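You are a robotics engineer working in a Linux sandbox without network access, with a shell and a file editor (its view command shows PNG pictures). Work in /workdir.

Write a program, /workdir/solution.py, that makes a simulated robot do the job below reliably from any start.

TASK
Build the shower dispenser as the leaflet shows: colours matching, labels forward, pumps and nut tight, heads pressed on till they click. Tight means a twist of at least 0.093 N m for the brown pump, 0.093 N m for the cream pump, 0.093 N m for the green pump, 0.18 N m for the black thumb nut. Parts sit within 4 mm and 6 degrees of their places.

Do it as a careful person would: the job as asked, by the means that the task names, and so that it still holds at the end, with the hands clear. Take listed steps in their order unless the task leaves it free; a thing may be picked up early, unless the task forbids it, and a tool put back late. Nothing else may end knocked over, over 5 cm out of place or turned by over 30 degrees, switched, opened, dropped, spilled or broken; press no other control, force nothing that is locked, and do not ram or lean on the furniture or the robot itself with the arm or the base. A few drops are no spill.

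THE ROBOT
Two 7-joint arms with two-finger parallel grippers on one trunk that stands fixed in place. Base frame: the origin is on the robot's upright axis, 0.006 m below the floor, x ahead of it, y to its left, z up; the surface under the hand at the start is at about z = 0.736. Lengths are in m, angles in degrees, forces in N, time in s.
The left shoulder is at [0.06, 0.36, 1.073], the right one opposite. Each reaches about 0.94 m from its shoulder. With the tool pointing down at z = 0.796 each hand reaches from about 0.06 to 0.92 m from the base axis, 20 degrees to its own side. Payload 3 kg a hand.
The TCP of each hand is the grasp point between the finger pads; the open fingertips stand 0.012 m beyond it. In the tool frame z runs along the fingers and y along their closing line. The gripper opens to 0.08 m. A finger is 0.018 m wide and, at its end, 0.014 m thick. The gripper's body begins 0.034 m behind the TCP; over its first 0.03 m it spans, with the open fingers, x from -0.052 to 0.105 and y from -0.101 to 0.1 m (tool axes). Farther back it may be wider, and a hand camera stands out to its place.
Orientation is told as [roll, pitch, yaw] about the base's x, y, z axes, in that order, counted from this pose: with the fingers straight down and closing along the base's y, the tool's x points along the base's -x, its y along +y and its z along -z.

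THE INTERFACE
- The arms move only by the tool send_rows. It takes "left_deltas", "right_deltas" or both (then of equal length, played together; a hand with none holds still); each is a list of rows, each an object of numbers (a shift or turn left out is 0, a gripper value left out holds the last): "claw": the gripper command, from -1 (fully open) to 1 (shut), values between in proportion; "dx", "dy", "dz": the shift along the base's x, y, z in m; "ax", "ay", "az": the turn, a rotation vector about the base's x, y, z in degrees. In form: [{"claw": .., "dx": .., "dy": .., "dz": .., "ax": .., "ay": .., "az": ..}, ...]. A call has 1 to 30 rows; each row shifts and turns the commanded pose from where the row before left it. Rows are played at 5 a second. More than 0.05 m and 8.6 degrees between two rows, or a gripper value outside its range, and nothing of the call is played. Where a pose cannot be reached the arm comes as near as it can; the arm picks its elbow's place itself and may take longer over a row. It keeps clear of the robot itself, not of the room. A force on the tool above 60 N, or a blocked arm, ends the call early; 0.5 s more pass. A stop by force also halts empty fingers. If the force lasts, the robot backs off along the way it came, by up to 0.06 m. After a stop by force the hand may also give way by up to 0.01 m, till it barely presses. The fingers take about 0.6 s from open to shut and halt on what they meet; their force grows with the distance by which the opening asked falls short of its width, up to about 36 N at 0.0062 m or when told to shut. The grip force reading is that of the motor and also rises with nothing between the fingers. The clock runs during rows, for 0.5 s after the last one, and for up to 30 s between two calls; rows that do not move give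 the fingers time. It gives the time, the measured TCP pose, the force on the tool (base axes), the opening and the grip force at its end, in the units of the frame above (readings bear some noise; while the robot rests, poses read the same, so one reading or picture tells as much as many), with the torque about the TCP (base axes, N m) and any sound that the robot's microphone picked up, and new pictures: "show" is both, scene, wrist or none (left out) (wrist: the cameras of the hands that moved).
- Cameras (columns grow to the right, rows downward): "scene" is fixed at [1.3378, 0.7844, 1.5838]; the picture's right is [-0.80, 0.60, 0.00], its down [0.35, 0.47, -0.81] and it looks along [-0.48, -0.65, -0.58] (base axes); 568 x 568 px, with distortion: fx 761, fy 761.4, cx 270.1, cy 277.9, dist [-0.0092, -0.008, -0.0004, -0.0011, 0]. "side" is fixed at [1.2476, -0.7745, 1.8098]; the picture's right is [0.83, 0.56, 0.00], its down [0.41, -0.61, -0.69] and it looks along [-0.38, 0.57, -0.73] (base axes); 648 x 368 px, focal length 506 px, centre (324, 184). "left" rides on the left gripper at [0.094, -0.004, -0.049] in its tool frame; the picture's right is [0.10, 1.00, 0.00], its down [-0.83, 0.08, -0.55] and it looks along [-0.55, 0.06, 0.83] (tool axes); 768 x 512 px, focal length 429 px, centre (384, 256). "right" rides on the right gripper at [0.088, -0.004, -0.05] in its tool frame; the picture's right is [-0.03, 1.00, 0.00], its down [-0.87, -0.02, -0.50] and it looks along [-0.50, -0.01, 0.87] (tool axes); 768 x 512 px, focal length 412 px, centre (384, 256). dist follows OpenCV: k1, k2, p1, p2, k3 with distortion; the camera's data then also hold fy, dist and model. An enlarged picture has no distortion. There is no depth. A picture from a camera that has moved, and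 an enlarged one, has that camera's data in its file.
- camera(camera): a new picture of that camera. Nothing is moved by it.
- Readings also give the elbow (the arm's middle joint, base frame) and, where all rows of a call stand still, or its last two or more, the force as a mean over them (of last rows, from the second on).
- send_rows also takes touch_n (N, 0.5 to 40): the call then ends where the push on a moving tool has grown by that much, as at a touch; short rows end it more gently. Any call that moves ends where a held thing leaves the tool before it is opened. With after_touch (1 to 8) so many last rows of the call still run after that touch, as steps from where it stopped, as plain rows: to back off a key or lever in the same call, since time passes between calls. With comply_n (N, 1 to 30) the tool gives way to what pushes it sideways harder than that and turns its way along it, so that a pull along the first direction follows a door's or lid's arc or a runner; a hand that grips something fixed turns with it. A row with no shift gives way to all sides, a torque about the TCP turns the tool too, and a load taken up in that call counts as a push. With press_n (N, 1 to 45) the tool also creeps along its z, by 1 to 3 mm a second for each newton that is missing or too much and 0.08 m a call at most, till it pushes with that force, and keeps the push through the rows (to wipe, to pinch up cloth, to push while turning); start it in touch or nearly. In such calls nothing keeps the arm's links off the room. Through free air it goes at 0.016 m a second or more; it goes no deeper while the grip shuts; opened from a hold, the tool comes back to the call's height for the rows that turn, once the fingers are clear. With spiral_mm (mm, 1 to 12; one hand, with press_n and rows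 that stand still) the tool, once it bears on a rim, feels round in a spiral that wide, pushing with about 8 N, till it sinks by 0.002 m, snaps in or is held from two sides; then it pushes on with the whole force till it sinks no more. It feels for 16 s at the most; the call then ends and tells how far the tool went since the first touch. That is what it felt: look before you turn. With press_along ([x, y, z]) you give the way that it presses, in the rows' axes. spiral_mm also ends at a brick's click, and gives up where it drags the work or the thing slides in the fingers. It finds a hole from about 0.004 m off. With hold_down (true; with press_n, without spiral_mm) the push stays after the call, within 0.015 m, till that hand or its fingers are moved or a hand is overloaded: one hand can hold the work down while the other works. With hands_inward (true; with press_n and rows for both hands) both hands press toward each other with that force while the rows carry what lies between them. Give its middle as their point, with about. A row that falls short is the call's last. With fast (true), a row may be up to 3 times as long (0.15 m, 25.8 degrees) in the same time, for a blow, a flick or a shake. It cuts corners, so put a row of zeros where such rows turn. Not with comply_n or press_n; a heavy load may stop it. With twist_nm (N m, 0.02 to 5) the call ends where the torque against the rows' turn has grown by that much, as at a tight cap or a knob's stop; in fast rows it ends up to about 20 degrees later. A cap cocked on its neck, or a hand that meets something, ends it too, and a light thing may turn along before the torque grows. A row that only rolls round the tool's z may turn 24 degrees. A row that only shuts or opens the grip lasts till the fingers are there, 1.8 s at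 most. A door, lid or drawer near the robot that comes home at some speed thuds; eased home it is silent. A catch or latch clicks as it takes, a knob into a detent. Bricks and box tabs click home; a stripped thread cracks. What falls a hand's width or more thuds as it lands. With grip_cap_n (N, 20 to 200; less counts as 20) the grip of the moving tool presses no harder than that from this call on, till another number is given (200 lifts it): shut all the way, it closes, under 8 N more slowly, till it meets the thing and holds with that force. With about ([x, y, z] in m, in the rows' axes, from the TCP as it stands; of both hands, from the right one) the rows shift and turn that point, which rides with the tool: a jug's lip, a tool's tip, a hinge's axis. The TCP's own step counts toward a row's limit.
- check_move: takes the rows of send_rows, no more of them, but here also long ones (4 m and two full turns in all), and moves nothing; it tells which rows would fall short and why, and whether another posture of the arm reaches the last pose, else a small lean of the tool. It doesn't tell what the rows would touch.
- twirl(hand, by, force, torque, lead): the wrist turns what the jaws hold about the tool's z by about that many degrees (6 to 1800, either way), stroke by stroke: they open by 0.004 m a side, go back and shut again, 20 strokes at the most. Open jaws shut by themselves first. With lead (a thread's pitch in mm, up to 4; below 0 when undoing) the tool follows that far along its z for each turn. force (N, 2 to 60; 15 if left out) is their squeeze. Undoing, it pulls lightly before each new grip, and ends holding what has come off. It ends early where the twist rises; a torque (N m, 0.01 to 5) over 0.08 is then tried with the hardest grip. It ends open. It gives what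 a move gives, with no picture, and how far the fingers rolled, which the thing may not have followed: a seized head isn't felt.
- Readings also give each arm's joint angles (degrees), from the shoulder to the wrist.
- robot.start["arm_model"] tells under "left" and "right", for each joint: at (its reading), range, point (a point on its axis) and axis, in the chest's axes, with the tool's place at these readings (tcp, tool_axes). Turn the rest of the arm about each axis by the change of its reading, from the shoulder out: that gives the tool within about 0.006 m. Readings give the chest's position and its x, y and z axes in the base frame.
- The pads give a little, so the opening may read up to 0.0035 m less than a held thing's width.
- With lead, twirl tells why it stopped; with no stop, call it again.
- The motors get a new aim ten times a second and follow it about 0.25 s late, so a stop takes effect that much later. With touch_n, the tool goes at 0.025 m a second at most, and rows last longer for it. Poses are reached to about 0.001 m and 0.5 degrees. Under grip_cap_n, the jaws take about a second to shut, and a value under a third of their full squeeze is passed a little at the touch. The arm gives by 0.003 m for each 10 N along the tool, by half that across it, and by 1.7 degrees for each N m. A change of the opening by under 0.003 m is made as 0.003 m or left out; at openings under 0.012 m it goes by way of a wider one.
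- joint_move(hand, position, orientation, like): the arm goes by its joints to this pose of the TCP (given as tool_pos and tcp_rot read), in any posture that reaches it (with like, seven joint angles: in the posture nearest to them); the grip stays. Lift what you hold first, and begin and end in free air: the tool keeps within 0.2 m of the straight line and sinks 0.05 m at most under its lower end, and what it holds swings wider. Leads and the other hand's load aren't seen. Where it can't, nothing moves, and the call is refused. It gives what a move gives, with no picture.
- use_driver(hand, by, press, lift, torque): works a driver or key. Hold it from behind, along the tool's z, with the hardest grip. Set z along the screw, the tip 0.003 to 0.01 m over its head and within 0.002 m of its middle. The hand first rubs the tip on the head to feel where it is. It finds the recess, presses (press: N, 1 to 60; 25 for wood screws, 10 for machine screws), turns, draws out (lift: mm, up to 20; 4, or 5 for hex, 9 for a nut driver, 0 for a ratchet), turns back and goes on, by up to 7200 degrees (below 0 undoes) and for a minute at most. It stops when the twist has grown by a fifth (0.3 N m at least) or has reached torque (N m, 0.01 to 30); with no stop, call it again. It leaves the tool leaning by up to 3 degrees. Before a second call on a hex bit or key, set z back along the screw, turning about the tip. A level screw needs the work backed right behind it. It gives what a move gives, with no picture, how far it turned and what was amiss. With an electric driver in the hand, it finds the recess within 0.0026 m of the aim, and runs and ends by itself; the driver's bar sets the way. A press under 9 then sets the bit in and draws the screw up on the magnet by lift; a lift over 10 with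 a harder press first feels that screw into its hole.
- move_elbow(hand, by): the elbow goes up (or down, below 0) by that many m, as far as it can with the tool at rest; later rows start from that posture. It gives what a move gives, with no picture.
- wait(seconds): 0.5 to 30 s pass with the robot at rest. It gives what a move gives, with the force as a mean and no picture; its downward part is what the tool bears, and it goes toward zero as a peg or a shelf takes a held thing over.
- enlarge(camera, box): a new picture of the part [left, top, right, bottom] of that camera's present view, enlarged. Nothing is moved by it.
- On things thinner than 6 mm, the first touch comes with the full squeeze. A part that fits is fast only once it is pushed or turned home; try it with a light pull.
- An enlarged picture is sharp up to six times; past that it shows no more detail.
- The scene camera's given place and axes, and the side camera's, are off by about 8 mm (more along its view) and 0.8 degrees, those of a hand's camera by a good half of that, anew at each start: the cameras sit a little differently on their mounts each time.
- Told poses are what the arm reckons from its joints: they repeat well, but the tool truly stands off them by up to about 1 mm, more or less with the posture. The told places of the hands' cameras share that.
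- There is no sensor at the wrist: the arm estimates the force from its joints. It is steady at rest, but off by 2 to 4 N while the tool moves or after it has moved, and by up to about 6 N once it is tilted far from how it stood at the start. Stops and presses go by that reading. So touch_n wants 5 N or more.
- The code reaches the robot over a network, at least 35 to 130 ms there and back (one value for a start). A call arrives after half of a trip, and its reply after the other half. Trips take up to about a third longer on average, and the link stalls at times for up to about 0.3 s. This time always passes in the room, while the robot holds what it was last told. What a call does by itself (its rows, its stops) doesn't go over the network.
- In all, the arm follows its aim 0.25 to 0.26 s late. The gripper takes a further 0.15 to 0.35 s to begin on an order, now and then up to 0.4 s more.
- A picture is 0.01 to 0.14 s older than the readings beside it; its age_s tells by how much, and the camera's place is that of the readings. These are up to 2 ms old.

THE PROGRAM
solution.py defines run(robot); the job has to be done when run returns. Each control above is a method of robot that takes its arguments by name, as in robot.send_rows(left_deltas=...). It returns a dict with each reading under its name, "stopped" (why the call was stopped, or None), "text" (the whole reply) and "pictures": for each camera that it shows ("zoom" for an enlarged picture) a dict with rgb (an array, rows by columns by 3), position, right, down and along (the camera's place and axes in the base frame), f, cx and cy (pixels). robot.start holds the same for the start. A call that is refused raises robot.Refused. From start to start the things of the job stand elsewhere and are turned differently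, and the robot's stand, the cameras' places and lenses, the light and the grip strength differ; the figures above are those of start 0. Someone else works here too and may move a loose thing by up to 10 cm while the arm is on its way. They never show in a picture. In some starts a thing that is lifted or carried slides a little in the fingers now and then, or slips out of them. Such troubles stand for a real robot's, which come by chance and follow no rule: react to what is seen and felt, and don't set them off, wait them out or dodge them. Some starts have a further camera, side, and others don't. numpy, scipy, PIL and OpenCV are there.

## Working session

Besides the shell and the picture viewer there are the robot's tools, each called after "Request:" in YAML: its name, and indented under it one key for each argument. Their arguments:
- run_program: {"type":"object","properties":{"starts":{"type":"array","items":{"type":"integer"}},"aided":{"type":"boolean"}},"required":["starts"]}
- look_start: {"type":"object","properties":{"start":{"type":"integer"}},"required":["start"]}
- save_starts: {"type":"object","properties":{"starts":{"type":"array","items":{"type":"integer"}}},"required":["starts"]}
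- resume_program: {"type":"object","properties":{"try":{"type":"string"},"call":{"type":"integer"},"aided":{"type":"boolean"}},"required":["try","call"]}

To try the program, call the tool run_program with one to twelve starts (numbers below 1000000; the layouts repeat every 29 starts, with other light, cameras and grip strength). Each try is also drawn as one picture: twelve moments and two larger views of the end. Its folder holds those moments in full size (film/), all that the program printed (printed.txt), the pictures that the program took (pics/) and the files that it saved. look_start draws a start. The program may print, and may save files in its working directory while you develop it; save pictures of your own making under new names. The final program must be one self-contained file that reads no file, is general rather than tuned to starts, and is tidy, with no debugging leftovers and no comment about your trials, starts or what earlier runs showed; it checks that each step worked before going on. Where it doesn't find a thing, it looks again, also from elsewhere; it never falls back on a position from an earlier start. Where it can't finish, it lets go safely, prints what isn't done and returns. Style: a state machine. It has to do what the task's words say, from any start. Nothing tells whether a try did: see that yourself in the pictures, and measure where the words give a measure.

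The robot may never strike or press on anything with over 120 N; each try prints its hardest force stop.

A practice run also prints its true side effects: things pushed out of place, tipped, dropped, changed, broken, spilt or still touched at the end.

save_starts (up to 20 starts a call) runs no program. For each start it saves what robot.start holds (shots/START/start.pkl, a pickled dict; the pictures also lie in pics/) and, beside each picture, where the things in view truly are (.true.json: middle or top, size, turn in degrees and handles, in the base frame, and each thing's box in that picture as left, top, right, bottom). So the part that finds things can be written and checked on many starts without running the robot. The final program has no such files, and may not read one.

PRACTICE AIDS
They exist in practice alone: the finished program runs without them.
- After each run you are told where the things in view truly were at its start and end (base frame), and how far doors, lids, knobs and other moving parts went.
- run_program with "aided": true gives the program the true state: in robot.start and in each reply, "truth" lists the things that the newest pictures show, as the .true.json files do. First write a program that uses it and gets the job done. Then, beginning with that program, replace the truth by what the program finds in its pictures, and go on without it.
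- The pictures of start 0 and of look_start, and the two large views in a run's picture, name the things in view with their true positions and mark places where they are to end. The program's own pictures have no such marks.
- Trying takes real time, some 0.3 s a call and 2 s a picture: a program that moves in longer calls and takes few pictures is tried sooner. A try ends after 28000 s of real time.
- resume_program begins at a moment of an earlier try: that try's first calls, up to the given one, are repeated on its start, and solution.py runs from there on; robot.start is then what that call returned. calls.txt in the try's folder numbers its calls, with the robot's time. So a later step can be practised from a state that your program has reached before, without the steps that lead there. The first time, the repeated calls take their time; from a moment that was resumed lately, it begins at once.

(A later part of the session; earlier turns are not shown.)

View /workdir/runs/060_start3050/film.png

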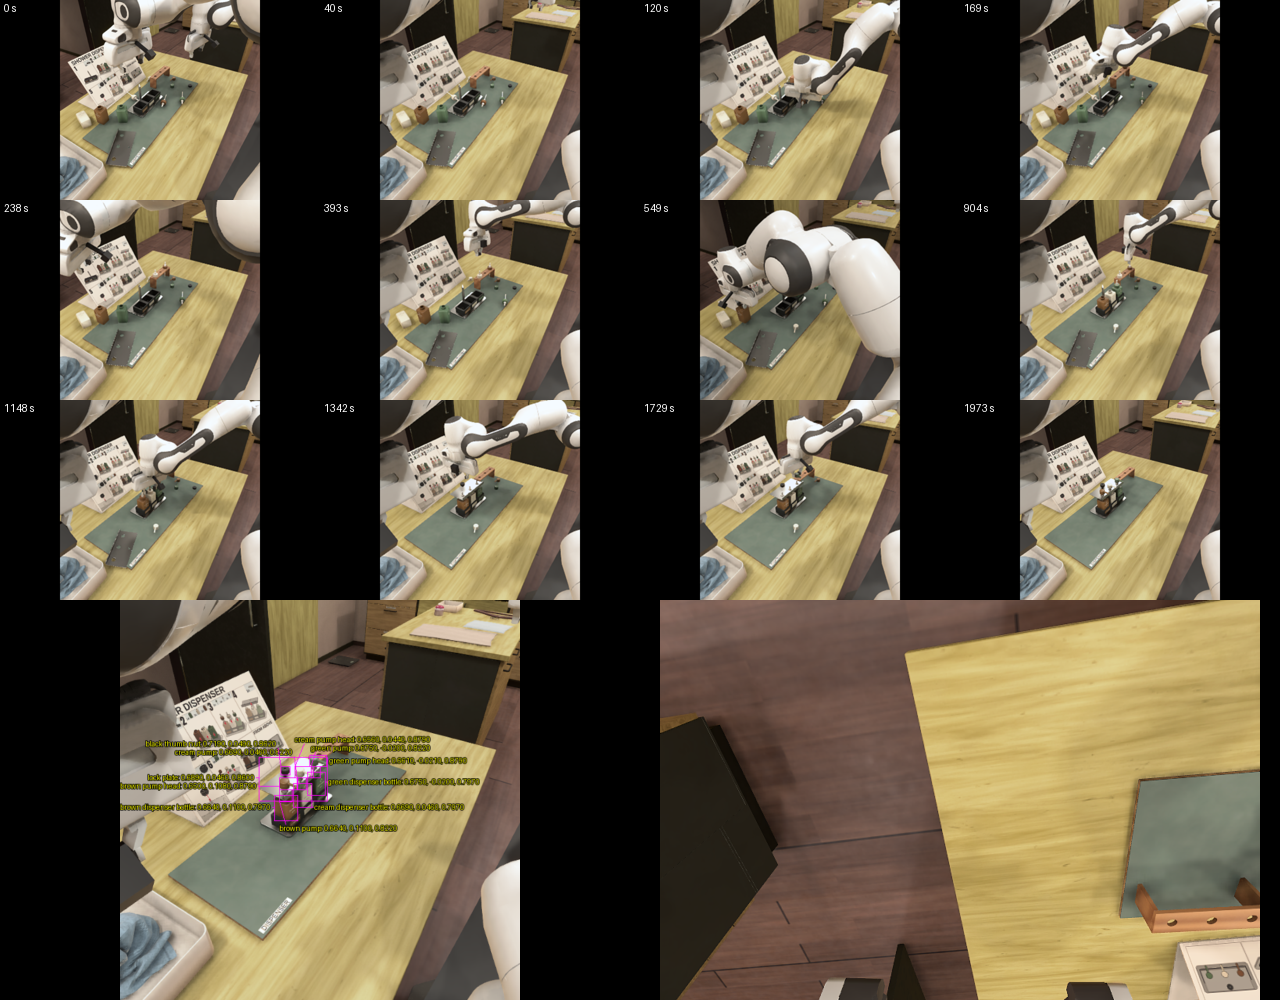

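```bash
cd /workdir; cat src/a_geometry.py src/b_models.py
```

```text
import copy
import itertools
import re
import warnings
from dataclasses import dataclass, replace
from functools import cache, cached_property

import cv2
import numpy as np
from scipy import ndimage, special
from scipy.spatial import ConvexHull, cKDTree
from scipy.spatial.transform import Rotation

MM = 0.001
X, Y, Z = np.eye(3)
ALL_ROUND, SQUARE = np.arange(0, 360, 10), (0, 90, 180, 270)
HANDS = ("left", "right")
COLOURS = ("brown", "cream", "green")
STEPS = ("bottle", "pump", "plate", "nut", "head")


# ---------------------------------------------------------------- poses

def unit(v):
    v = np.asarray(v, float)
    return v / np.maximum(np.linalg.norm(v, axis=-1, keepdims=True), 1e-12)


def norm(v):
    return np.linalg.norm(v, axis=-1)


def angle(a, b):
    """The angle between directions, in degrees."""
    return np.degrees(np.arccos(np.clip((unit(a) * unit(b)).sum(-1), -1, 1)))


def pose(rotation=np.eye(3), position=(0, 0, 0)):
    rotation, position = np.asarray(rotation), np.asarray(position)
    out = np.zeros(np.broadcast_shapes(rotation.shape[:-2], position.shape[:-1]) + (4, 4))
    out[..., :3, :3], out[..., :3, 3], out[..., 3, 3] = rotation, position, 1
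    return out


def shift(vector):
    return pose(position=vector)


def turn(axis, degrees):
    vector = np.radians(np.asarray(degrees, float))[..., None] * unit(axis)
    return pose(Rotation.from_rotvec(vector).as_matrix())


def about(point, motion):
    """The same motion, taken about this point instead of the origin."""
    return shift(point) @ motion @ shift(-np.asarray(point))


def swing(a, b):
    """The shortest turn that takes direction a to direction b."""
    axis = np.cross(a, b)
    return turn(axis if norm(axis) > 1e-9 else np.cross(a, [0.3, 0.5, 0.7]), angle(a, b))


def frame(z, y, position=(0, 0, 0)):
    """A pose with this z axis and its y axis as near to y as can be."""
    z, x = np.broadcast_arrays(unit(z), unit(np.cross(y, z)))
    return pose(np.stack([x, np.cross(z, x), z], -1), position)


def inverse(T):
    back = np.swapaxes(T[..., :3, :3], -1, -2)
    return pose(back, -(back @ T[..., :3, 3:])[..., 0])


def apply(T, points):
    points = np.asarray(points, float)
    if points.ndim == 1:
        return T[..., :3, :3] @ points + T[..., :3, 3]
    return points @ np.swapaxes(T[..., :3, :3], -1, -2) + T[..., None, :3, 3]


def nudged(T, step):
    """T shifted by step[:3] and turned about its own origin by the rotation vector step[3:]."""
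    step = np.asarray(step)
    return pose(Rotation.from_rotvec(step[..., 3:6]).as_matrix() @ T[..., :3, :3], T[..., :3, 3] + step[..., :3])


def difference(A, B):
    """The step with which nudged() takes A to B."""
    spin = Rotation.from_matrix(B[..., :3, :3] @ np.swapaxes(A[..., :3, :3], -1, -2)).as_rotvec()
    return np.concatenate([B[..., :3, 3] - A[..., :3, 3], spin], -1)


def apart(A, B, metres, degrees):
    """How far apart two poses are, where a shift of so many metres or a turn of so many degrees counts as one."""
    return norm(difference(A, B) / np.repeat([metres, np.radians(degrees)], 3))


def line(A, B, metres, degrees):
    """Poses on the straight way from A (left out) to B, at most so far apart."""
    step = difference(A, B)
    count = int(max(norm(step[:3]) / metres, np.degrees(norm(step[3:])) / degrees)) + 1
    return nudged(A, np.linspace(0, 1, count + 1)[1:, None] * step)


def along(ways, step=0.012):
    """Offsets along ways that lead from zero through their corners."""
    corners = np.concatenate([np.zeros_like(ways[..., :1, :]), ways], -2)
    legs = [np.linspace(a, b, int(norm(b - a).max(initial=0) / step) + 2)[1:]
            for a, b in itertools.pairwise(np.moveaxis(corners, -2, 0))]
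    return np.concatenate([corners[None, ..., 0, :]] + legs)


def tilt(T):
    return angle(T[..., :3, 2], Z)


def heading(direction):
    return np.degrees(np.arctan2(direction[..., 1], direction[..., 0]))


def compass(degrees):
    a = np.radians(degrees)
    return np.stack([np.cos(a), np.sin(a), np.zeros_like(a)], -1)


def wrap(degrees, period=360):
    return (degrees + period / 2) % period - period / 2


# ---------------------------------------------------------------- shapes

def box(xs, ys, zs):
    return np.array(list(itertools.product(xs, ys, zs)), float)


def ring(radius, z, x=0.0, y=0.0, sides=32):
    return radius * compass(np.arange(sides) * 360 / sides) + [x, y, z]


def lathe(profile, x=0.0, y=0.0, sides=32):
    return np.vstack([ring(radius, z, x, y, sides) for radius, z in profile])


def oblong(half_x, half_y, z, radius=0.0, x=0.0, y=0.0):
    """The outline of a level rectangle with rounded corners."""
    arcs = []
    for k, (sx, sy) in enumerate([(1, 1), (-1, 1), (-1, -1), (1, -1)]):
        arc = radius * compass(90 * k + np.linspace(0, 90, 5 if radius else 1))
        arcs.append(arc + [x + sx * (half_x - radius), y + sy * (half_y - radius), z])
    return np.vstack(arcs)


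def thinned(points, grain):
    return points[np.unique(np.round(points / grain), axis=0, return_index=True)[1]]


class Shape:
    """Convex solids, given by their corners, and outlines drawn on their faces (holes, print).

    Sizes come in millimetres and are multiplied by scale. The shape keeps samples of its edges,
    to be compared with pictures, and of its skin, to keep the robot clear of it.
    """

    def __init__(self, solids, marks=(), scale=1.0, spacing=2.0, grain=2.5):
        self.solids, self.planes, self.grain = [], [], grain * MM
        self._triangles = []
        edges = []
        for corners in solids:
            edges += self._add_solid(np.asarray(corners) * MM * scale)
        for outline, normal in marks:
            outline = np.asarray(outline) * MM * scale
            edges += [(a, b, normal, normal, True) for a, b in zip(outline, np.roll(outline, 1, 0))]
        self._sample_edges(edges, spacing * MM * scale)
        self.corners = np.vstack(self.solids or self.points)
        self.middle = (self.corners.min(0) + self.corners.max(0)) / 2
        self.radius = norm(self.corners - self.middle).max()

    def _add_solid(self, corners):
        hull = ConvexHull(corners)
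        self.solids.append(corners[hull.vertices])
        self.planes.append(np.unique(hull.equations.round(6), axis=0))
        self._triangles += list(corners[hull.simplices])
        normals, edges = hull.equations[:, :3], {}
        for face, (triangle, neighbours) in enumerate(zip(hull.simplices, hull.neighbors)):
            for k, other in enumerate(neighbours):
                bend = normals[face] @ normals[other]
                if face < other and bend < 0.99999:
                    a, b = sorted((triangle[k - 1], triangle[k - 2]))
                    edges[a, b] = (corners[a], corners[b], normals[face], normals[other], bend < 0.5)
        return [edges[key] for key in sorted(edges)]

    def _sample_edges(self, edges, spacing):
        a, b, one, two, sharp = (np.array(column) for column in zip(*edges))
        counts = np.maximum(np.round(norm(b - a) / spacing), 1).astype(int)
        edge = np.repeat(np.arange(len(a)), counts)
        along = np.concatenate([(np.arange(n) + 0.5) / n for n in counts])
        points = a[edge] + along[:, None] * (b - a)[edge]
        bare = np.ones(len(points), bool)
        for out, back in ((one[edge], two[edge]), (two[edge], one[edge])):
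            probe = points + 0.2 * MM * out - 0.05 * MM * back
            for planes in self.planes:
                bare &= (probe @ planes[:, :3].T + planes[:, 3]).max(1) > 0
        edge = edge[bare]
        self.points, self.tangents, self.sharp = points[bare], unit(b - a)[edge], sharp[edge]
        self.one, self.two = one[edge], two[edge]
        self.lengths = (norm(b - a) / counts / spacing)[edge]

    @cached_property
    def skin(self):
        points = []
        for triangle in self._triangles:
            sides = norm(np.roll(triangle, 1, 0) - np.roll(triangle, 2, 0))
            tip, a, b = np.roll(triangle, -sides.argmin(), 0)
            base = np.linspace(a, b, int(1.5 * sides.min() / self.grain) + 2)
            points.append(np.linspace(base, tip, int(1.5 * sides.max() / self.grain) + 2).reshape(-1, 3))
        points = np.vstack([self.corners, self.points[self.sharp]] + points)
        return thinned(points, self.grain)

    @cached_property
    def rough_skin(self):
        return thinned(self.skin, np.clip(np.sqrt(len(self.skin) / 500), 1, 2.2) * self.grain)

    def outline(self, eyes):
        """Which edge samples show from each eye, leaving aside what hides them."""
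        one, two = (eyes @ normals.T > (normals * self.points).sum(1) for normals in (self.one, self.two))
        return (one != two) | (self.sharp & one)

    def hides(self, points, eye, swell=0.0):
        """Which points this shape, grown by swell, hides from eye."""
        sight = eye - points
        reach = norm(sight)
        sight = sight / reach[:, None]
        hidden = np.zeros(len(points), bool)
        for corners, planes in zip(self.solids, self.planes):
            middle = corners.mean(0)
            near = ~hidden & (norm(np.cross(middle - points, sight)) < norm(corners - middle).max() + 2 * swell)
            if near.any():
                height = points[near] @ planes[:, :3].T + planes[:, 3] - swell + 0.05 * MM
                rate = sight[near] @ planes[:, :3].T + 1e-12
                crossing = -height / rate
                enter = np.where(rate < 0, crossing, 0).max(1).clip(0)
                leave = np.where(rate > 0, crossing, np.inf).min(1)
                hidden[near] = enter < np.minimum(leave, reach[near])
        return hidden


class Body:
    """A shape at a place."""

    def __init__(self, shape, place=None):
        self.shape, self.pose = shape, place

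    @property
    def middle(self):
        return apply(self.pose, self.shape.middle)

    def move(self, step, riders=()):
        """Nudges the body, and with it the bodies that ride on it."""
        motion = about(self.pose[:3, 3], nudged(np.eye(4), step))
        for body in (self, *riders):
            body.pose = motion @ body.pose

    def hides(self, points, eye, swell=0.0):
        if norm(np.cross(self.middle - eye, unit(points - eye))).min(initial=9) > self.shape.radius + swell:
            return np.zeros(len(points), bool)
        back = inverse(self.pose)
        return self.shape.hides(apply(back, points), apply(back, eye), swell)

    def clearances(self, points, most):
        """How far each point is outside the body, counted up to most; below zero inside it."""
        local, gaps = apply(inverse(self.pose), points), np.full(points.shape[:-1], most)
        for corners, planes in zip(self.shape.solids, self.shape.planes):
            near = ((local > corners.min(0) - most) & (local < corners.max(0) + most)).all(-1)
            gaps[near] = np.minimum(gaps[near], (local[near] @ planes[:, :3].T + planes[:, 3]).max(1))
        return gaps
from a_geometry import *
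# ---------------------------------------------------------------- the kit

# Proportions of the kit in millimetres. Its true size, like every place, is measured anew at each start.
# The fixture (board, holder and rack) has its origin on the board under the holder's middle,
# x along the row of pockets towards the rack, and y to the back.
BOARD_X, BOARD_Y, BOARD_DEPTH = (-347.5, 347.5), (-170.8, 110.5), 8.8
POCKETS = np.array([(x, -11.4, 7.0) for x in (-62, 0, 62)])
POCKET_RIM, TAG_Y = 41.8, -39.5
POST = np.array([0, 35.6, 104.2])
STUD_TOP = 119.7
RACK_HOLES = np.array([(238.6 + x, 49.6, 69.1) for x in (-60, 0, 60)])
BOTTLE_HALF, SHOULDER, MOUTH = 22.5, 80.1, 91.7
LABEL_ROWS = (51.3, 57.4, 62.0)  # the name, and the blank rows under and over it
COLLAR_RADIUS, COLLAR, BOSS_TOP, STEM_TOP, TUBE_END = 14.86, 16.9, 25.1, 42.9, -65.8
HEAD_RADIUS, HEAD = 12.05, 18.6
NUT_RADIUS, NUT = 11.6, 15.0
PLATE_HALF, PLATE_BACK, PLATE, LIP_Y, LIP = 89.3, 60.0, 2.0, -22.2, 15.3
SEAT_HEIGHTS = {"bottle": 0.0, "pump": 80.8, "head": 113.9}
LEAFLET_HALF, LEAFLET_SIDE = 195.5, ((-87, 2), (47, 250), (50, 248.5), (92, 0), (-84, 0))
PUMP_PERCH = 7.0  # how far above its seat a pump rests before it is screwed home


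def rod(a, b, radius):
    a, b = np.array(a, float), np.array(b, float)
    return apply(frame(b - a, X, a), lathe([(radius, 0), (radius, norm(b - a))], sides=12))


def board_shape(scale):
    return Shape([box(BOARD_X, BOARD_Y, (-BOARD_DEPTH, 0))], scale=scale, spacing=8)


def bench_pieces():
    """The solids and marks of the board with its rack."""
    rack_x, rack_y, rack_z = RACK_HOLES[1]
    across = (rack_y - 21.5, rack_y + 21.5)
    solids = [box(BOARD_X, BOARD_Y, (-BOARD_DEPTH, 0)),
              box((rack_x - 88, rack_x + 88), across, (rack_z - 7, rack_z)),
              box((rack_x - 88, rack_x - 81), across, (0, rack_z - 7)),
              box((rack_x + 81, rack_x + 88), across, (0, rack_z - 7))]
    return solids, [(ring(7.55, z, x, y, 16), Z) for x, y, z in RACK_HOLES]


def holder_pieces():
    row = POCKETS[1, 1]
    solids = [np.vstack([oblong(103, 51.2, z, 10.6) for z in (0, 6)]),
              box((-91.9, 91.9), (row - 26.6, row + 26.6), (6, POCKET_RIM)),
              lathe([(6.45, 6), (6.45, POST[2])], *POST[:2], sides=24),
              lathe([(2.6, POST[2]), (2.6, STUD_TOP - 0.8), (1.8, STUD_TOP)], *POST[:2], sides=12)]
    return solids, [(oblong(23.45, 23.45, POCKET_RIM, 0, x, y), Z) for x, y, _ in POCKETS]


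def fixture_shape(scale):
    return Shape(*(a + b for a, b in zip(bench_pieces(), holder_pieces())), scale, spacing=4)


def stud_shape(scale):
    return Shape(holder_pieces()[0][-1:], [(ring(1.8, STUD_TOP, *POST[:2], 12), Z)], scale, spacing=0.7)


def bottle_shape(scale):
    profile = [(2.3, 0), (0.7, 0.7), (0, 2.3), (0, SHOULDER - 3.6), (1.05, SHOULDER - 1.05), (3.6, SHOULDER)]
    body = np.vstack([oblong(BOTTLE_HALF - inset, BOTTLE_HALF - inset, z, 6.8 - inset) for inset, z in profile])
    return Shape([body, lathe([(10.8, SHOULDER), (10.8, MOUTH)])], [(ring(8.27, MOUTH), Z)], scale, grain=3)


def pump_shape(scale):
    return Shape([lathe([(COLLAR_RADIUS, 0), (COLLAR_RADIUS, COLLAR - 1.2), (COLLAR_RADIUS - 1.2, COLLAR)]),
                  lathe([(6.55, COLLAR), (6.55, BOSS_TOP - 0.6), (5.95, BOSS_TOP)], sides=20),
                  lathe([(3.15, BOSS_TOP), (3.15, STEM_TOP - 0.5), (2.65, STEM_TOP)], sides=12),
                  lathe([(5.65, 0), (5.65, -14.7), (2.2, -24.2)], sides=20),
                  lathe([(1.9, -24.2), (1.9, TUBE_END)], sides=12)], [(ring(11.6, 0), -Z)], scale)


def head_shape(scale):
    cap = lathe([(HEAD_RADIUS - inset, HEAD - drop) for inset, drop in
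                 [(0, HEAD), (0, 2.65), (0.35, 1.3), (1.3, 0.35), (2.65, 0)]])
    nozzle = [rod((0, -11, 14), (0, -33.1, 13.85), 3.15), rod((0, -32.3, 14.15), (0, -36.6, 10.2), 3.15)]
    return Shape([cap] + nozzle, [(ring(3.3, 0, sides=12), -Z)], scale)


def nut_shape(scale):
    bore = [(ring(2.8, NUT, sides=12), Z), (ring(2.8, 0, sides=12), -Z)]
    return Shape([lathe([(NUT_RADIUS, 4.3), (NUT_RADIUS, NUT)]), lathe([(7.5, 0), (7.5, 4.3)])], bore, scale)


def plate_shape(scale):
    length = (-PLATE_HALF, PLATE_HALF)
    marks = []
    for z, normal in ((PLATE, Z), (0, -Z)):
        marks += [(ring(8.55, z, x, sides=20), normal) for x in POCKETS[:, 0]]
        marks.append((ring(3.63, z, 0, POST[1] - POCKETS[1, 1], 12), normal))
    return Shape([box(length, (LIP_Y + 1, PLATE_BACK), (0, PLATE)), box(length, (LIP_Y - 1, LIP_Y + 1), (0, LIP))],
                 marks, scale, spacing=3, grain=3)


def leaflet_shape(scale):
    corners = [(side * LEAFLET_HALF, y, z) for side in (-1, 1) for y, z in LEAFLET_SIDE]
    return Shape([corners], scale=scale, spacing=8, grain=5)


def basket_shape(half_x, half_y, height):
    return Shape([np.vstack([oblong(half_x, half_y, z, 15) for z in (0, height)])], spacing=8, grain=5)


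PART_SHAPES = {"plate": plate_shape, "bottle": bottle_shape, "pump": pump_shape, "nut": nut_shape,
               "head": head_shape}


def gripper_shape(width):
    """The fingers, for what they hide in their own camera's pictures."""
    solids = []
    for side in (-1, 1):
        pad = box((-9, 9), (0, 14.5), (-6, 12))
        link = np.vstack([box((-9, 9), (7, 14.5), [-6]), box((-10.5, 10.5), (10, 24.5), (-23, -34))])
        solids += [(corners + [0, width / MM / 2, 0]) * [1, side, 1] for corners in (pad, link)]
    return Shape(solids)


def fingertip_shape(width):
    """The lines on the fingertips by which a hand's camera is calibrated."""
    lines = [((9.65, -4), (9.65, 7)), ((14.6, -4), (14.6, 7)), ((3, 9.9), (13, 9.9))]
    return Shape([], [([(8.75, side * (width / MM / 2 + y), z) for y, z in ends], X)
                      for ends in lines for side in (-1, 1)], spacing=1)


def pad_spots(width):
    """For both fingers: a point in the pad's outer corner, one beside it on the finger, and one beyond the tip."""
    return np.array([[(8.75, side * (width / MM / 2 + y), z) for side in (-1, 1)]
                     for y, z in ((8, 8.2), (11.3, 6), (8, 11.6))]) * MM
```

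```bash
cd /workdir; cat src/e_arm.py
```

```text
from d_scene import *
# ---------------------------------------------------------------- the arms

TOOL_DOWN = np.diag([-1.0, 1.0, -1.0])
WIDEST, EMPTY = 0.08, 0.8 * MM
SLIDING_ONLY = 9  # the cost of a grip that is not trusted to bear the part


class Trouble(Exception):
    """A step did not work out; the state machine decides how to go on."""


def balls(radius, xs, ys, zs):
    centres = box(xs, ys, zs)
    return np.c_[centres, np.full(len(centres), radius)] * MM


# Balls (x, y, z, radius) that fill one finger, counted from its pad, and the gripper's body, in tool axes.
FINGER = np.vstack([balls(3, (-6.3, 0, 6.3), (3, 7.3, 11.7), (9.3, 3, -3)), balls(7, (-4, 4), [17.3], [-28])]
                   + [balls(4.5, (-5.5, 0, 5.5), [y], [z]) for y, z in ((12, -9), (15.5, -15), (19, -21))])
PALM = np.vstack([balls(10, (-9, 9), np.linspace(-89, 89, 15), [-44]), balls(22, [0], np.linspace(-80, 80, 11), [-60]),
                  balls(28, [0], np.linspace(-76, 76, 7), (-84, -106)), balls(9, [-44], (-9, 9), (-56, -67, -78)),
                  balls(7, (-10.5, 10.5), (-94.5, 94.5), (-42, -54)), balls(25, [100], [0], [-68])]
                 + [balls(11, [x], [0], [z]) for x, z in ((38, -92), (53, -86), (68, -80))])
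WRIST = np.vstack([balls(47, [0], [0], np.linspace(-145, -260, 6)), balls(25, (-15, 15), (-78, -50, 50, 78), [-137]),
                   balls(20, (-26, 26), (-15, 15), [-128])])


def pads(width):
    return [(FINGER + [0, width / 2, 0, 0]) * [1, side, 1, 1] for side in (-1, 1)]


def tool_room(tools, widths, obstacles, least=-2 * MM):
    """The gap between the gripper, at each of these poses, and the obstacles; exact down to least."""
    room = np.full(len(tools), Obstacles.FAR)
    groups = [(PALM, 0, 1.5 * MM), (FINGER, 1, 0), (FINGER * [1, -1, 1, 1], -1, 0), (WRIST, 0, 4 * MM)]
    for group, side, allowance in groups:
        hopeful = room > least
        places = (tools @ shift(np.multiply.outer(widths, side * Y / 2)))[hopeful]
        room[hopeful] = np.minimum(room[hopeful], obstacles.gaps(apply(places, group[:, :3]), group[:, 3] + allowance))
    return room


class Chain:
    """The kinematics of one arm, for many postures at once."""

    def __init__(self, model, chest):
        self.at = np.radians(model["at"])
        self.low, self.high = np.radians(model["range"]).T
        self.points, self.axes = apply(chest, model["point"]), unit(model["axis"]) @ chest[:3, :3].T
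        self.tool = chest @ pose(Rotation.from_matrix(np.transpose(model["tool_axes"])).as_matrix(), model["tcp"])
        self.twists = np.zeros((7, 4, 4))
        self.twists[:, :3, :3] = np.cross(np.eye(3), self.axes[:, None])
        self.twists[:, :3, 3] = np.cross(self.points, self.axes)
        self.squares = self.twists @ self.twists
        self.rest = np.radians([0, 20, 0, 95, 0, 70, -45])
        shoulder, upper, elbow, wrist = self.points[1:5]
        forearm = self.axes[4] * np.sign(self.axes[4] @ (wrist - elbow))
        limbs = [(1, shoulder + k * (upper - shoulder), 0.08 - 0.03 * k) for k in (0, 0.25, 0.5, 0.75)]
        limbs += [(3, elbow + k * self.axes[3], 0.057) for k in (-0.06, -0.02, 0.02, 0.06)]
        limbs += [(3, wrist - k * forearm, 0.06) for k in (0.33, 0.28, 0.23)]
        limbs += [(joint, (elbow + end) / 2 + k * self.axes[3], 0.059) for k in (-0.03, 0.03)
                  for joint, end in ((2, upper + 0.25 * (shoulder - upper)), (3, wrist - 0.3 * forearm))]
        inward = -np.sign(shoulder[1]) * self.axes[5]
        limbs += [(4, wrist + k * inward, 0.052) for k in (-0.012, 0.022, 0.056, 0.09)]
        limbs += [(4, wrist - back * forearm + k * inward, 0.045)
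                  for back, k in ((0.185, 0.035), (0.15, 0.062), (0.11, 0.08), (0.06, 0.088))]
        self.limb_joints, self.limb_centres, self.limb_radii = (np.array(column) for column in zip(*limbs))

    def links(self, postures):
        change = (np.atleast_2d(postures) - self.at)[..., None, None]
        links = np.eye(4) + np.sin(change) * self.twists + (1 - np.cos(change)) * self.squares
        for joint in range(1, 7):
            links[:, joint] = links[:, joint - 1] @ links[:, joint]
        return links

    def forward(self, postures):
        return self.links(postures)[:, -1] @ self.tool

    def limbs(self, postures):
        links = self.links(postures)[:, self.limb_joints]
        return (links[..., :3, :3] @ self.limb_centres[..., None])[..., 0] + links[..., :3, 3]

    def jacobian(self, postures):
        links = self.links(postures)
        tools = links[:, -1] @ self.tool
        axes = np.einsum("njab,jb->nja", links[..., :3, :3], self.axes)
        points = np.einsum("njab,jb->nja", links[..., :3, :3], self.points) + links[..., :3, 3]
        return tools, np.concatenate([np.cross(axes, tools[:, None, :3, 3] - points), axes], 2).transpose(0, 2, 1)

    def solve(self, goals, postures, rounds=12, liking=None):
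        """Postures near the given ones (drawn towards liking) for these tool poses, and which are reached."""
        postures = np.array(np.broadcast_to(postures, (len(goals), 7)))
        for k in range(rounds):
            tools, jacobian = self.jacobian(postures)
            error = difference(tools, goals)[..., None]
            drift = np.zeros_like(postures)
            if liking is not None and k < rounds - 6:
                drift = (liking - postures) * [0, 0.2, 0.4, 0.1, 0.25, 0.1, 0]
                drift += 0.8 * (np.clip(postures, self.low + 0.4, self.high - 0.4) - postures)
            elif np.abs(error).max(initial=0) < 1e-4:
                break
            back = jacobian.transpose(0, 2, 1)
            step = drift + (back @ np.linalg.solve(jacobian @ back + 4e-4 * np.eye(6),
                                                   error - jacobian @ drift[..., None]))[..., 0]
            step *= 0.5 / np.maximum(np.abs(step).max(1, keepdims=True), 0.5)
            postures = np.clip(postures + step, self.low + 0.06, self.high - 0.06)
        return postures, norm(error[..., 0]) < 1e-3

    def postures_for(self, goals, swivel=0.0):
        """A natural posture for each tool pose, with the elbow swung out by about swivel radians."""
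        seeds = np.tile(self.rest, (len(goals), 1))
        wrists = goals[:, :3, 3] - 0.2 * goals[:, :3, 2] - self.points[0]
        seeds[:, 0] = np.radians(heading(wrists)) * self.axes[0, 2] - 0.8 * swivel
        seeds[:, 2] = swivel
        tools, jacobian = self.jacobian(seeds)
        local = np.swapaxes(tools[:, :3, :3], 1, 2) @ goals[:, :3, :3]
        roll = np.arctan2(local[:, 1, 0] - local[:, 0, 1], local[:, 0, 0] + local[:, 1, 1])
        seeds[:, 6] += roll * (jacobian[:, 3:, 6] * tools[:, :3, 2]).sum(1)
        return self.solve(goals, seeds, 22, seeds)

    def strain(self, postures):
        """How awkward postures are: 0 for easy ones, above 1 near a joint's stop or a singularity."""
        postures = np.atleast_2d(postures)
        jacobian = self.jacobian(postures)[1] * np.array([1, 1, 1, 0.4, 0.4, 0.4])[:, None]
        agility = np.sqrt(np.abs(np.linalg.eigvalsh(jacobian @ jacobian.transpose(0, 2, 1))[:, 0]))
        spare = np.minimum(postures - self.low, self.high - postures).min(1)
        stretched = np.clip((0.75 - postures[:, 3]) / 0.17, 0, None)
        return (0.025 / (agility + 1e-6)) ** 2 + (0.1 / np.maximum(spare, 1e-3)) ** 2 + stretched ** 2


class Router:
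    """Finds postures through which an arm gets to a target posture with a margin to spare."""

    LEVERS, STRIDE = np.array([0.8, 0.8, 0.7, 0.6, 0.3, 0.3, 0.15]), 0.18

    def __init__(self, hand, target, obstacles, margin):
        self.hand, self.chain, self.obstacles, self.margin = hand, hand.chain, obstacles, margin
        self.ends, self.random = np.array([hand.posture, target]), hand.scene.random
        room = hand.room(self.ends, obstacles)
        self.end_room = np.minimum(room - np.clip(0.3 * room, 0.7 * MM, 2 * MM), 0.6 * margin)

    def between(self, a, b, step):
        return np.linspace(a, b, int(np.abs(b - a) @ self.LEVERS / step) + 2)

    def needed(self, postures):
        from_ends = np.abs(postures[:, None] - self.ends).max(2)
        return np.minimum((self.end_room + 2 * self.margin * from_ends).min(1), self.margin)

    def clear(self, a, b):
        way = self.between(a, b, 0.005)
        needed = self.needed(way)
        batches = [slice(k, None, 20) for k in (10, 0, 5, 15)] + [needed < 0.015]
        return all((self.hand.room(way[k], self.obstacles) >= needed[k]).all() for k in batches if len(way[k]))

    def over_the_top(self):
        """The straight way, or else one that leads through raised copies of its ends."""
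        (start, target), tools = self.ends, self.chain.forward(self.ends)
        if self.clear(start, target):
            return [start, target]
        for tools[:, 2, 3] in tools[:, 2, 3].max() + np.array([0.0, 0.05, 0.12, 0.2, 0.3]):
            first, second = self.chain.solve(tools, self.ends)[0]
            for stops in ([first], [second], [first, second]):
                if all(itertools.starmap(self.clear, itertools.pairwise([start, *stops, target]))):
                    return [start, *stops, target]
        return None

    def by_trial(self):
        """A way found by growing a tree of random stops from each end."""
        start, target = self.ends
        trees = [[[start]], [[target]]]
        for attempt in range(240):
            stop = start + self.random.random(7) * (target - start) + self.random.normal(size=7) * 0.3
            stop[1] -= 0.4 * self.random.random()
            stop = np.clip(stop, self.chain.low + 0.2, self.chain.high - 0.2)
            trails, grown = [min(tree, key=lambda trail: norm(trail[-1] - stop)) for tree in trees], attempt % 2
            if stop[3] > 0.6 and self.clear(trails[grown][-1], stop):
                trees[grown].append(trails[grown] + [stop])
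                if self.clear(stop, trails[1 - grown][-1]):
                    return trails[0] + [stop] + trails[1][::-1]
        return None

    def lowered(self, stops):
        """The same way for carrying: in short strides, drawn tight, and as low as the obstacles let it be."""
        def cost(trios):
            points = self.chain.forward(trios.reshape(-1, 7))[:, :3, 3].reshape(3, -1, 3)
            stretch = np.diff(np.concatenate([trios * self.LEVERS, 1.5 * points], -1), axis=0)
            return np.square(stretch).sum((0, 2)) + 0.3 * np.maximum(points[1, :, 2], floor)

        path = np.vstack([stops[0]] + [self.between(a, b, self.STRIDE)[1:] for a, b in itertools.pairwise(stops)])
        floor = self.chain.forward(self.ends)[:, 2, 3].min()
        for attempt in range(12 * (len(path) - 2)):
            k = np.arange(1 + attempt % min(2, len(path) - 2), len(path) - 1, 2)
            tried = path[k] + self.random.random((len(k), 1)) * ((path[k - 1] + path[k + 1]) / 2 - path[k])
            offsets = self.random.normal(-0.5 * Z, size=(len(k), 3)) * self.random.uniform(0, 0.02)
            tried = self.chain.solve(shift(offsets) @ self.chain.forward(tried), tried, 2)[0]
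            trios = np.array([path[k - 1], tried, path[k + 1]])
            better = np.flatnonzero((cost(trios) < cost(path[[k - 1, k, k + 1]])) & (self.chain.strain(tried) < 1.2))
            if len(better):
                way = np.linspace(trios[::2, better], tried[better], 7)[1:].reshape(-1, 7)
                spare = self.hand.room(way, self.obstacles) - self.needed(way)
                better = better[spare.reshape(12, -1).min(0) > 2 * MM]
                path[k[better]] = tried[better]
            k = self.random.choice(k)
            if len(path) > 3 and len(self.between(*path[[k - 1, k + 1]], self.STRIDE)) == 2 \
                    and self.clear(*path[[k - 1, k + 1]]):
                path = np.delete(path, k, 0)
        return list(path)

    def stops(self):
        stops = self.over_the_top() or self.by_trial()
        return self.lowered(stops) if stops and self.hand.load else stops


class Hand:
    """One arm with its gripper and camera."""

    def __init__(self, robot, name, scene):
        start = robot.start
        self.robot, self.name, self.scene, self.other = robot, name, scene, None
        self.chain = Chain(start["arm_model"][name], pose(np.transpose(start["chest axes"]), start["chest position"]))
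        self.load = self.hold = self.grip = self.illusion = None
        self.clicked = False
        self.note(start)
        self.haven, self.mount = self.pose, Mount()
        self.lens = inverse(self.pose) @ View(start["pictures"][name]).told
        self.berth = pose(TOOL_DOWN, self.chain.points[0] * [1, 1.65, 1] + [0.33, 0, 0.12])

    # -- calls

    def note(self, reply, aim=None):
        """Takes in the readings of a call. aim is the pose that the arm is told to hold, where that is known."""
        def read(key):
            return np.array(reply[f"{self.name}_{key}"], float)

        self.pose = pose(Rotation.from_euler("xyz", read("tcp_rot"), degrees=True).as_matrix() @ TOOL_DOWN,
                         read("tool_pos"))
        self.aim = self.pose if aim is None or apart(aim, self.pose, 3 * MM, 2.5) > 1 else aim
        self.posture, self.width = np.radians(read("joint angles")), float(read("gripper_width"))
        self.stopped = reply["stopped"] or ""
        self.clicked |= re.search("heard.*(snap|click)", reply["text"]) is not None
        if self.load:
            self.load.pose = self.pose @ self.hold
            self.check_load()

    def check_load(self):
        """Raises if the load is gone. A load that has come loose may yet be caught by the closing fingers."""
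        part = self.load
        if self.width < EMPTY:
            self.load = None
            part.lose()
            raise Trouble(f"the {part.name} slipped out of the fingers")
        if "left the tool" in self.stopped:
            self.jaws(0)
            self.grip = replace(self.grip, costs=SLIDING_ONLY)
            raise Trouble(f"the {part.name} has turned in the fingers")

    def rows(self, step, count, claw=None, **options):
        """Plays one step, a shift and a rotation vector, cut into so many rows."""
        row = dict(zip(("dx", "dy", "dz", "ax", "ay", "az"), (np.r_[step[:3], np.degrees(step[3:])] / count).tolist()))
        if claw is not None:
            row["claw"] = float(np.clip(claw, -1, 1))
        reply = self.robot.send_rows(**{f"{self.name}_deltas": [row] * count}, **options)
        if reply["stopped"]:
            gone = reply[f"{self.name}_tool_pos"] - self.aim[:3, 3]
            step = step * (gone @ step[:3]) / (step[:3] @ step[:3] + 1e-12)
        unsure = {"press_n", "twist_nm"} & set(options) or "measured" in (reply["stopped"] or "")
        self.note(reply, None if unsure else nudged(self.aim, step))

    def slide(self, goal, pace=0.02, **options):
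        """Goes straight to a pose, pace metres a row. Tells whether it went all the way."""
        step, count = difference(self.aim, goal), len(line(self.aim, goal, pace, 7))
        for batch in np.array_split(range(count), (count + 29) // 30):
            self.rows(step * len(batch) / count, len(batch), **options)
            if self.stopped:
                return False
        return True

    def enter(self, goal):
        """Goes gently to a pose among the things. Tells whether it got there, or very nearly."""
        return self.slide(goal, 0.005, touch_n=7) or apart(self.pose, goal, 2.5 * MM, 3) < 1

    def withdraw(self, way):
        """Goes to free air by these offsets from where the tool is. Tells whether nothing held it back."""
        stops = shift(way) @ self.aim
        self.haven = stops[-1]
        return all(self.slide(stop, touch_n=15) for stop in stops)

    def press_down(self):
        """Pushes down, first gently and then hard, till a click is heard. Tells whether it was."""
        for force in (22, 40):
            if not self.clicked and self.slide(shift(-0.045 * Z) @ self.aim, 0.004, touch_n=force):
                break
        return self.clicked

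    def twirl(self, degrees, lead):
        """Runs what is between the fingers down its thread till it gets stiff. Gives the angle that it went."""
        reply = self.robot.twirl(hand=self.name, by=float(degrees), force=20, torque=0.06, lead=lead)
        self.note(reply)
        return reply["fingers rolled"]

    def wring(self, torque, opening):
        """Grips and twists, bearing down so that the work does not turn along. Tells whether the torque was reached."""
        bearing, twist = np.r_[-5 * MM * Z, 0 * Z], np.r_[0 * Z, np.radians(-30) * Z]
        self.jaws(0)
        self.rows(bearing, 2)
        for _ in range(2):
            self.rows(twist, 30, twist_nm=torque)
            if self.stopped:
                break
        else:
            self.rows(-bearing, 2)
        tight = "torque" in self.stopped
        self.jaws(opening)
        return tight

    def jaws(self, width):
        self.rows(np.zeros(6), 2, claw=1 - 2 * width / WIDEST)

    def take(self, part, grip, hold):
        """Notes that the fingers hold a part, whose pose in tool axes is hold."""
        self.load, self.grip, self.hold, self.clicked, self.illusion = part, grip, hold, False, None

    def sighted(self, eye):
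        """Takes in the load's pose as one picture gave it. One picture tells distance poorly, but errs the same way
        each time: the first after a grip mostly shows that error, and later ones how the load has slid."""
        hold = inverse(self.pose) @ self.load.pose
        slip = (hold @ inverse(self.hold))[:3, 3]
        sight = unit(slip - apply(inverse(self.pose), eye))
        spread, error, doubt = ((0.6, 0.6, 1.4), 0, 3) if self.illusion is None else ((1, 1, 1), self.illusion, 1)
        weighted = sight / np.square(spread)
        error = (weighted @ slip + error / doubt ** 2) / (weighted @ sight + 1 / doubt ** 2)
        self.illusion = np.clip(error, -3.5 * MM, 2.5 * MM)
        self.hold = shift(-self.illusion * sight) @ hold

    def let_go(self, width):
        self.load = None
        self.jaws(width)

    def swing_to(self, posture, goal=None):
        goal = self.chain.forward(posture)[0] if goal is None else goal
        with warnings.catch_warnings(action="ignore"):
            angles = Rotation.from_matrix(goal[:3, :3] @ TOOL_DOWN).as_euler("xyz", degrees=True)
        self.haven = None
        self.note(self.robot.joint_move(hand=self.name, position=goal[:3, 3].tolist(), orientation=angles.tolist(),
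                                        like=np.degrees(posture).tolist()), goal)
        if self.stopped:
            raise Trouble(f"the {self.name} arm was stopped: {self.stopped}")
        self.haven = self.aim

    def picture(self):
        picture = self.robot.camera(camera=self.name)["pictures"][self.name]
        return self.scene.balance(View(picture, self.mount, self.pose, self.width))

    # -- room

    def bulk(self, postures):
        """Balls that fill the whole arm at these postures: their centres and radii."""
        tool = np.vstack([WRIST[:6], balls(50, [0], (-65, 0, 65), [-80]), balls(35, [90], [0], [-72]),
                          balls(35, [0], (-35, 35), [-15])])
        centres = np.concatenate([self.chain.limbs(postures), apply(self.chain.forward(postures), tool[:, :3])], 1)
        return centres, np.r_[self.chain.limb_radii, tool[:, 3]]

    def limb_room(self, postures, obstacles):
        return obstacles.gaps(self.chain.limbs(postures)[:, 2:], self.chain.limb_radii[2:] + 3 * MM)

    def room(self, postures, obstacles):
        """The gap that the arm and its load leave to the obstacles and to the other arm."""
        tools = self.chain.forward(postures)
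        room = np.minimum(tool_room(tools, self.width, obstacles), self.limb_room(postures, obstacles))
        if self.load:
            room = np.minimum(room, obstacles.gaps(apply(tools @ self.hold, self.load.shape.rough_skin), 0.0))
        (mine, radii), (theirs, others) = self.bulk(postures), self.other.bulk(self.other.posture)
        between = norm(mine[:, :, None] - theirs[0]) - radii[:, None] - others
        return np.minimum(room, between.min((1, 2)) - 0.1)

    def near(self, tools):
        """Which tool poses put the wrist within the arm's length, and not in front of the other shoulder."""
        wrists = tools[:, :3, 3] - 0.207 * tools[:, :3, 2]
        return (norm(wrists - self.chain.points[0]) < 0.81) & (norm(wrists - self.other.chain.points[0]) > 0.38)

    def reach(self, tools, obstacles):
        """For each tool pose, a posture whose limbs are clear, and its cost: infinite where there is none."""
        postures, costs = np.tile(self.chain.rest, (len(tools), 1)), np.full(len(tools), np.inf)
        hopeful = self.near(tools)
        cramped = np.zeros(len(tools), bool)
        for swivel in (0.0, -0.9, 0.9, -0.45, 0.45, -1.6, 1.6):
            todo = np.flatnonzero((hopeful if abs(swivel) in (0, 0.9) else cramped) & (costs > 0.7))
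            if len(todo):
                found, reached = self.chain.postures_for(tools[todo], swivel)
                strain, room = self.chain.strain(found), self.limb_room(found, obstacles)
                cost = strain + 0.1 * abs(swivel) + 0.05 * found[:, 4] ** 2 + 2.5 * (1 - room / Obstacles.FAR) ** 2
                cramped[todo] |= reached & (room < Obstacles.FAR)
                better = reached & (strain < 1.2) & (room > 3 * MM) & (cost < costs[todo])
                postures[todo[better]], costs[todo[better]] = found[better], cost[better]
        return postures, costs

    def reach_along(self, tools, ways, obstacles):
        """Like reach(), where the arm must also go each of these ways. Gives the postures at the first way's end."""
        postures, costs = self.reach(tools, obstacles)
        able, ends = np.flatnonzero(np.isfinite(costs)), postures.copy()
        for way in ways[::-1] if len(able) else ():
            moved = postures[able]
            for offset in along(np.broadcast_to(way, (len(tools),) + way.shape[-2:])[able], 0.04)[1:]:
                moved, reached = self.chain.solve(shift(offset) @ tools[able], moved)
                easy = reached & (self.chain.strain(moved) < 1.5) & (self.limb_room(moved, obstacles) > 3 * MM)
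                costs[able[~easy]] = np.inf
            ends[able] = moved
        return ends, costs

    # -- travel

    def swing(self, start, end, goal=None):
        """Goes from one posture to another, in legs that are short and nearly straight."""
        path = self.chain.forward(np.linspace(start, end, 9))[:, :3, 3]
        bulge, change = path - np.linspace(path[0], path[-1], 9), np.abs(end - start)
        short = (change < [0.8, 0.8, 0.8, 0.8, 1.0, 1.0, 2.5]).all()
        if short and norm(bulge).max() < 0.1 and bulge[:, 2].min() > -0.03:
            try:
                return self.swing_to(end, goal)
            except self.robot.Refused:
                if change.max() < 0.2:
                    raise
        self.swing(start, (start + end) / 2)
        return self.swing((start + end) / 2, end, goal)

    def travel(self, target, goal=None):
        """Takes the arm through free air to a posture, whose tool pose is goal."""
        if goal is not self.berth and not self.other.load:
            self.other.park()
        obstacles = self.scene.obstacles(without=[self.load])
        routers = (Router(self, target, obstacles, margin) for margin in (0.022, 0.016, 0.01, 0.006))
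        stops = next(filter(None, map(Router.stops, routers)), None)
        if not stops:
            raise Trouble(f"the {self.name} arm finds no clear way")
        for start, end in itertools.pairwise(stops):
            self.swing(start, end, goal if end is stops[-1] else None)

    def choose(self, tools, costs, margin=0.015):
        """The best of these tool poses to go to: its whole cost, its posture and the pose; or None."""
        obstacles = self.scene.obstacles(without=[self.load])
        keep = np.flatnonzero(np.isfinite(costs) & self.near(tools))
        keep = keep[np.argsort(costs[keep])[:400]]
        keep = keep[tool_room(tools[keep], self.width, obstacles) > margin]
        postures, strain = self.reach(tools[keep], obstacles)
        total = costs[keep] + strain + 0.12 * np.abs(postures - self.posture).max(1, initial=0)
        if not np.isfinite(total).any():
            return None
        return total.min(), postures[total.argmin()], tools[keep[total.argmin()]]

    def aims(self, eyes, target):
        """Tool poses that point the camera from each eye at the target, rolled in twelve ways, and their costs."""
        cameras = frame(target - np.atleast_2d(eyes), [0.6, 0.79, 0.1], eyes)[:, None] @ turn(Z, np.arange(0, 360, 30))
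        tools = cameras @ inverse(self.lens @ self.mount.pose)
        lean = angle(tools[..., :3, 2], -Z)
        return tools, np.where(lean < 75, (lean / 70) ** 2, np.inf)

    @property
    def parked(self):
        return norm(self.pose[:3, 3] - self.berth[:3, 3]) < 0.02

    def park(self):
        """Takes the arm up and to its own side, out of the other's way."""
        if not self.parked:
            self.travel(self.chain.postures_for(self.berth[None])[0][0], self.berth)
```

```bash
cd /workdir; python tools/lg.py 060_start3067 140 240 | cut -c1-200 | head -150
```

```text
140 JUDGE spl DONE
142 INSPE bnu tilt 0.0/0 err [-0.3 0.3 0.7] yaw 86.9
144 PLAN bnu spot left lean 35 w 23.1 cost 9.8 [ 4. 4. 21.]
145 APPRO bnu tilt 0.0/0 err [ 0.1 -0.3 0.7] yaw 86.9 cpu 0
147 GAUGE bnu tilt 0.1/0 err [0. 0.4 0.6] yaw 87.0 hold [-0.7 -0.3 0.5 -0. -0.1 -0.2]
148 #543 l joint   z 0.8489 F [-2.4, -0.2, -0.4] w 0.0 g 33.9 STOP stopped: the held thing left the tool | heard: thud
148 Trouble: the black nut slipped out of the fingers
151 SEARC bnu tilt 177.9/180 err [-1. -0.1 0.4] yaw -140.7 cpu 2
152 INSPE bnu tilt 170.1/180 err [-0.6 -0.3 1.5] yaw 134.0
155 PLAN bnu spot right lean 160 w 23.1 cost 3.4 [ 1. -3. -2.] cpu 11
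156 APPRO bnu tilt 170.1/180 err [0.7 0.2 1.5] yaw 133.8 cpu 0
158 GAUGE bnu tilt 177.4/180 err [ 0. -0.1 -0.2] yaw 132.3 hold [-0.8 0.5 1. -0.6 -8.7 0.9]
159 PLAN bnu spot right lean 169 w 24.7 cost 0.5 [ 0. -4. -3.]
161 AIM bnu tilt 177.8/180 err [-0.8 0.2 0.7] yaw 131.6 hold [-0.1 -0.4 -0.5 -0.3 0.1 0.5]
164 INSPE bnu tilt 166.6/180 err [-1.2 0.2 1.1] yaw 134.9
167 PLAN bnu spot right lean 150 w 23.1 cost 2.8 [-2. -4. -1.] cpu 10
168 APPRO bnu tilt 166.6/180 err [0.4 0.7 1.1] yaw 135.3 cpu 0
170 GAUGE bnu tilt 178.5/180 err [-1.7 0.3 -0.3] yaw 134.1 hold [ -0.4 -0.3 0. 0.5 -14.6 -0.6]
171 PLAN bnu spot right lean 165 w 24.0 cost 0.6 [-2. -4. -2.]
173 AIM bnu tilt 179.0/180 err [-0.8 0.8 0.3] yaw 134.7 hold [ 0.4 -0. 0.2 0.2 0.5 0. ]
176 INSPE bnu tilt 178.4/180 err [-0.4 0.9 0.8] yaw 129.0
179 PLAN bnu spot right lean 170 w 23.1 cost 4.0 [-1. 1. -2.] cpu 11
180 APPRO bnu tilt 178.4/180 err [-0.3 1.4 0.8] yaw 129.3 cpu 0
182 GAUGE bnu tilt 178.2/180 err [0.1 0.8 1.1] yaw 129.0 hold [ 0.8 0.6 -0.2 0.4 -0. -0.5]
183 #608 r joint   z 0.7911 F [0.6, -1.0, 1.1] w 0.0 g 33.7 STOP stopped: the held thing left the tool |
183 Trouble: the black nut slipped out of the fingers
186 SEARC bnu tilt 167.8/180 err [-0. 0.4 1.7] yaw 54.4 cpu 2
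187 INSPE bnu tilt 178.8/180 err [-0.4 0.3 0.9] yaw -69.5
190 PLAN bnu spot right lean 170 w 23.1 cost 3.6 [-0. -2. -2.] cpu 11
191 APPRO bnu tilt 178.8/180 err [-1. 1. 0.9] yaw -69.7 cpu 0
193 GAUGE bnu tilt 179.3/180 err [-0.9 0.8 0.7] yaw -69.9 hold [-0.6 -0.4 0.6 -0.2 -0.7 0.2]
195 AIM bnu tilt 109.6/110 err [-0.2 -0.1 1.7] yaw -44.5 hold [-1. -0.4 0.2 -0.5 -0.5 0.5]
198 INSPE bnu tilt 90.6/90 err [-4.2 2.7 0.6] yaw 172.8
201 PLAN bnu spot right lean 70 w 23.1 cost 2.7 [ 0. 6. 15.]
202 APPRO bnu tilt 90.6/90 err [-2.8 1.9 0.6] yaw 1.6 cpu 0
204 GAUGE bnu tilt 90.5/90 err [-2. 1.1 0.3] yaw 0.6 hold [ 0.3 0.3 -1.2 -0. 0.2 -0.2]
205 #659 r joint   z 0.7920 F [1.1, -1.1, 2.4] w 0.0 g 33.9 STOP stopped: the held thing left the tool |
205 Trouble: the black nut slipped out of the fingers
208 SEARC bnu tilt 0.0/0 err [-0.5 0.9 1.4] yaw 83.2 cpu 2
209 INSPE bnu tilt 0.0/0 err [-0.1 0.6 1.4] yaw 70.7
212 PLAN bnu seat right lean 0 w 23.1 cost 1.2 [ 0. 0. 16.]
213 APPRO bnu tilt 0.0/0 err [-0.6 1.9 1.4] yaw 70.5 cpu 0
215 GAUGE bnu tilt 0.8/0 err [-0.4 2. 1. ] yaw 71.5 hold [ 0.6 -0.2 0.9 0.4 0.6 0. ]
217 AIM bnu tilt 0.3/1 err [-2.1 0.1 0.8] yaw 71.6 misfit 1.4 31.6 0.3 0.0 mate [-0.8 0.2] hold [ 0.8 -0. 0.7 0.5 0.9 0. ]
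218 INSER bnu misfit 2.2 6.3 0.4 0.0 False pecks 3
220 SCREW bnu misfit 1.3 1.9 0.0 0.0 cpu 0
221 INSPE bnu tilt 2.2/0 err [-0.4 0.3 -0.5] yaw 45.4 misfit 0.8 0.2 2.2 0.0
222 JUDGE bnu DONE
223 CHOOS bnu cpu 10
224 INSPE bhe tilt 0.0/0 err [-0.1 0.9 1.2] yaw 0.1
226 CHOOS bhe cpu 10
227 PLAN bhe seat right lean 0 w 24.0 cost 0.9 [ 0. 0. 16.]
228 APPRO bhe tilt 0.0/0 err [-0.2 1.6 1.2] yaw 0.2 cpu 0
230 GAUGE bhe tilt 0.6/0 err [-0.2 1.6 0.5] yaw 0.9 hold [-0.1 0.1 1.3 0.5 -0.2 -0.7]
232 AIM bhe tilt 0.3/1 err [0.9 0.5 0.9] yaw -0.1 misfit 0.1 36.4 0.3 0.4 mate [ 0.1 -0.2] hold [-0.4 -0.3 0.9 0.6 -0.4 -0.2]
233 INSER bhe misfit 1.0 1.7 0.1 0.0 False pecks 1
234 #766 r [0.0, 0.0, -45.0] {touch_n: 40} z 0.8693 F [-1.8, -1.8, 5.4] w 22.9 g 43.6 STOP row 9: touch | heard: snap
234 PRESS bhe misfit 3.2 -1.3 0.8 0.2 cpu 0
236 INSPE bhe tilt 0.7/0 err [-0.5 0.5 1. ] yaw 0.5 misfit 1.2 0.3 0.7 2.2
237 JUDGE bhe DONE
239 INSPE ghe tilt 0.0/0 err [-0.2 0.4 1.2] yaw -1.2
```

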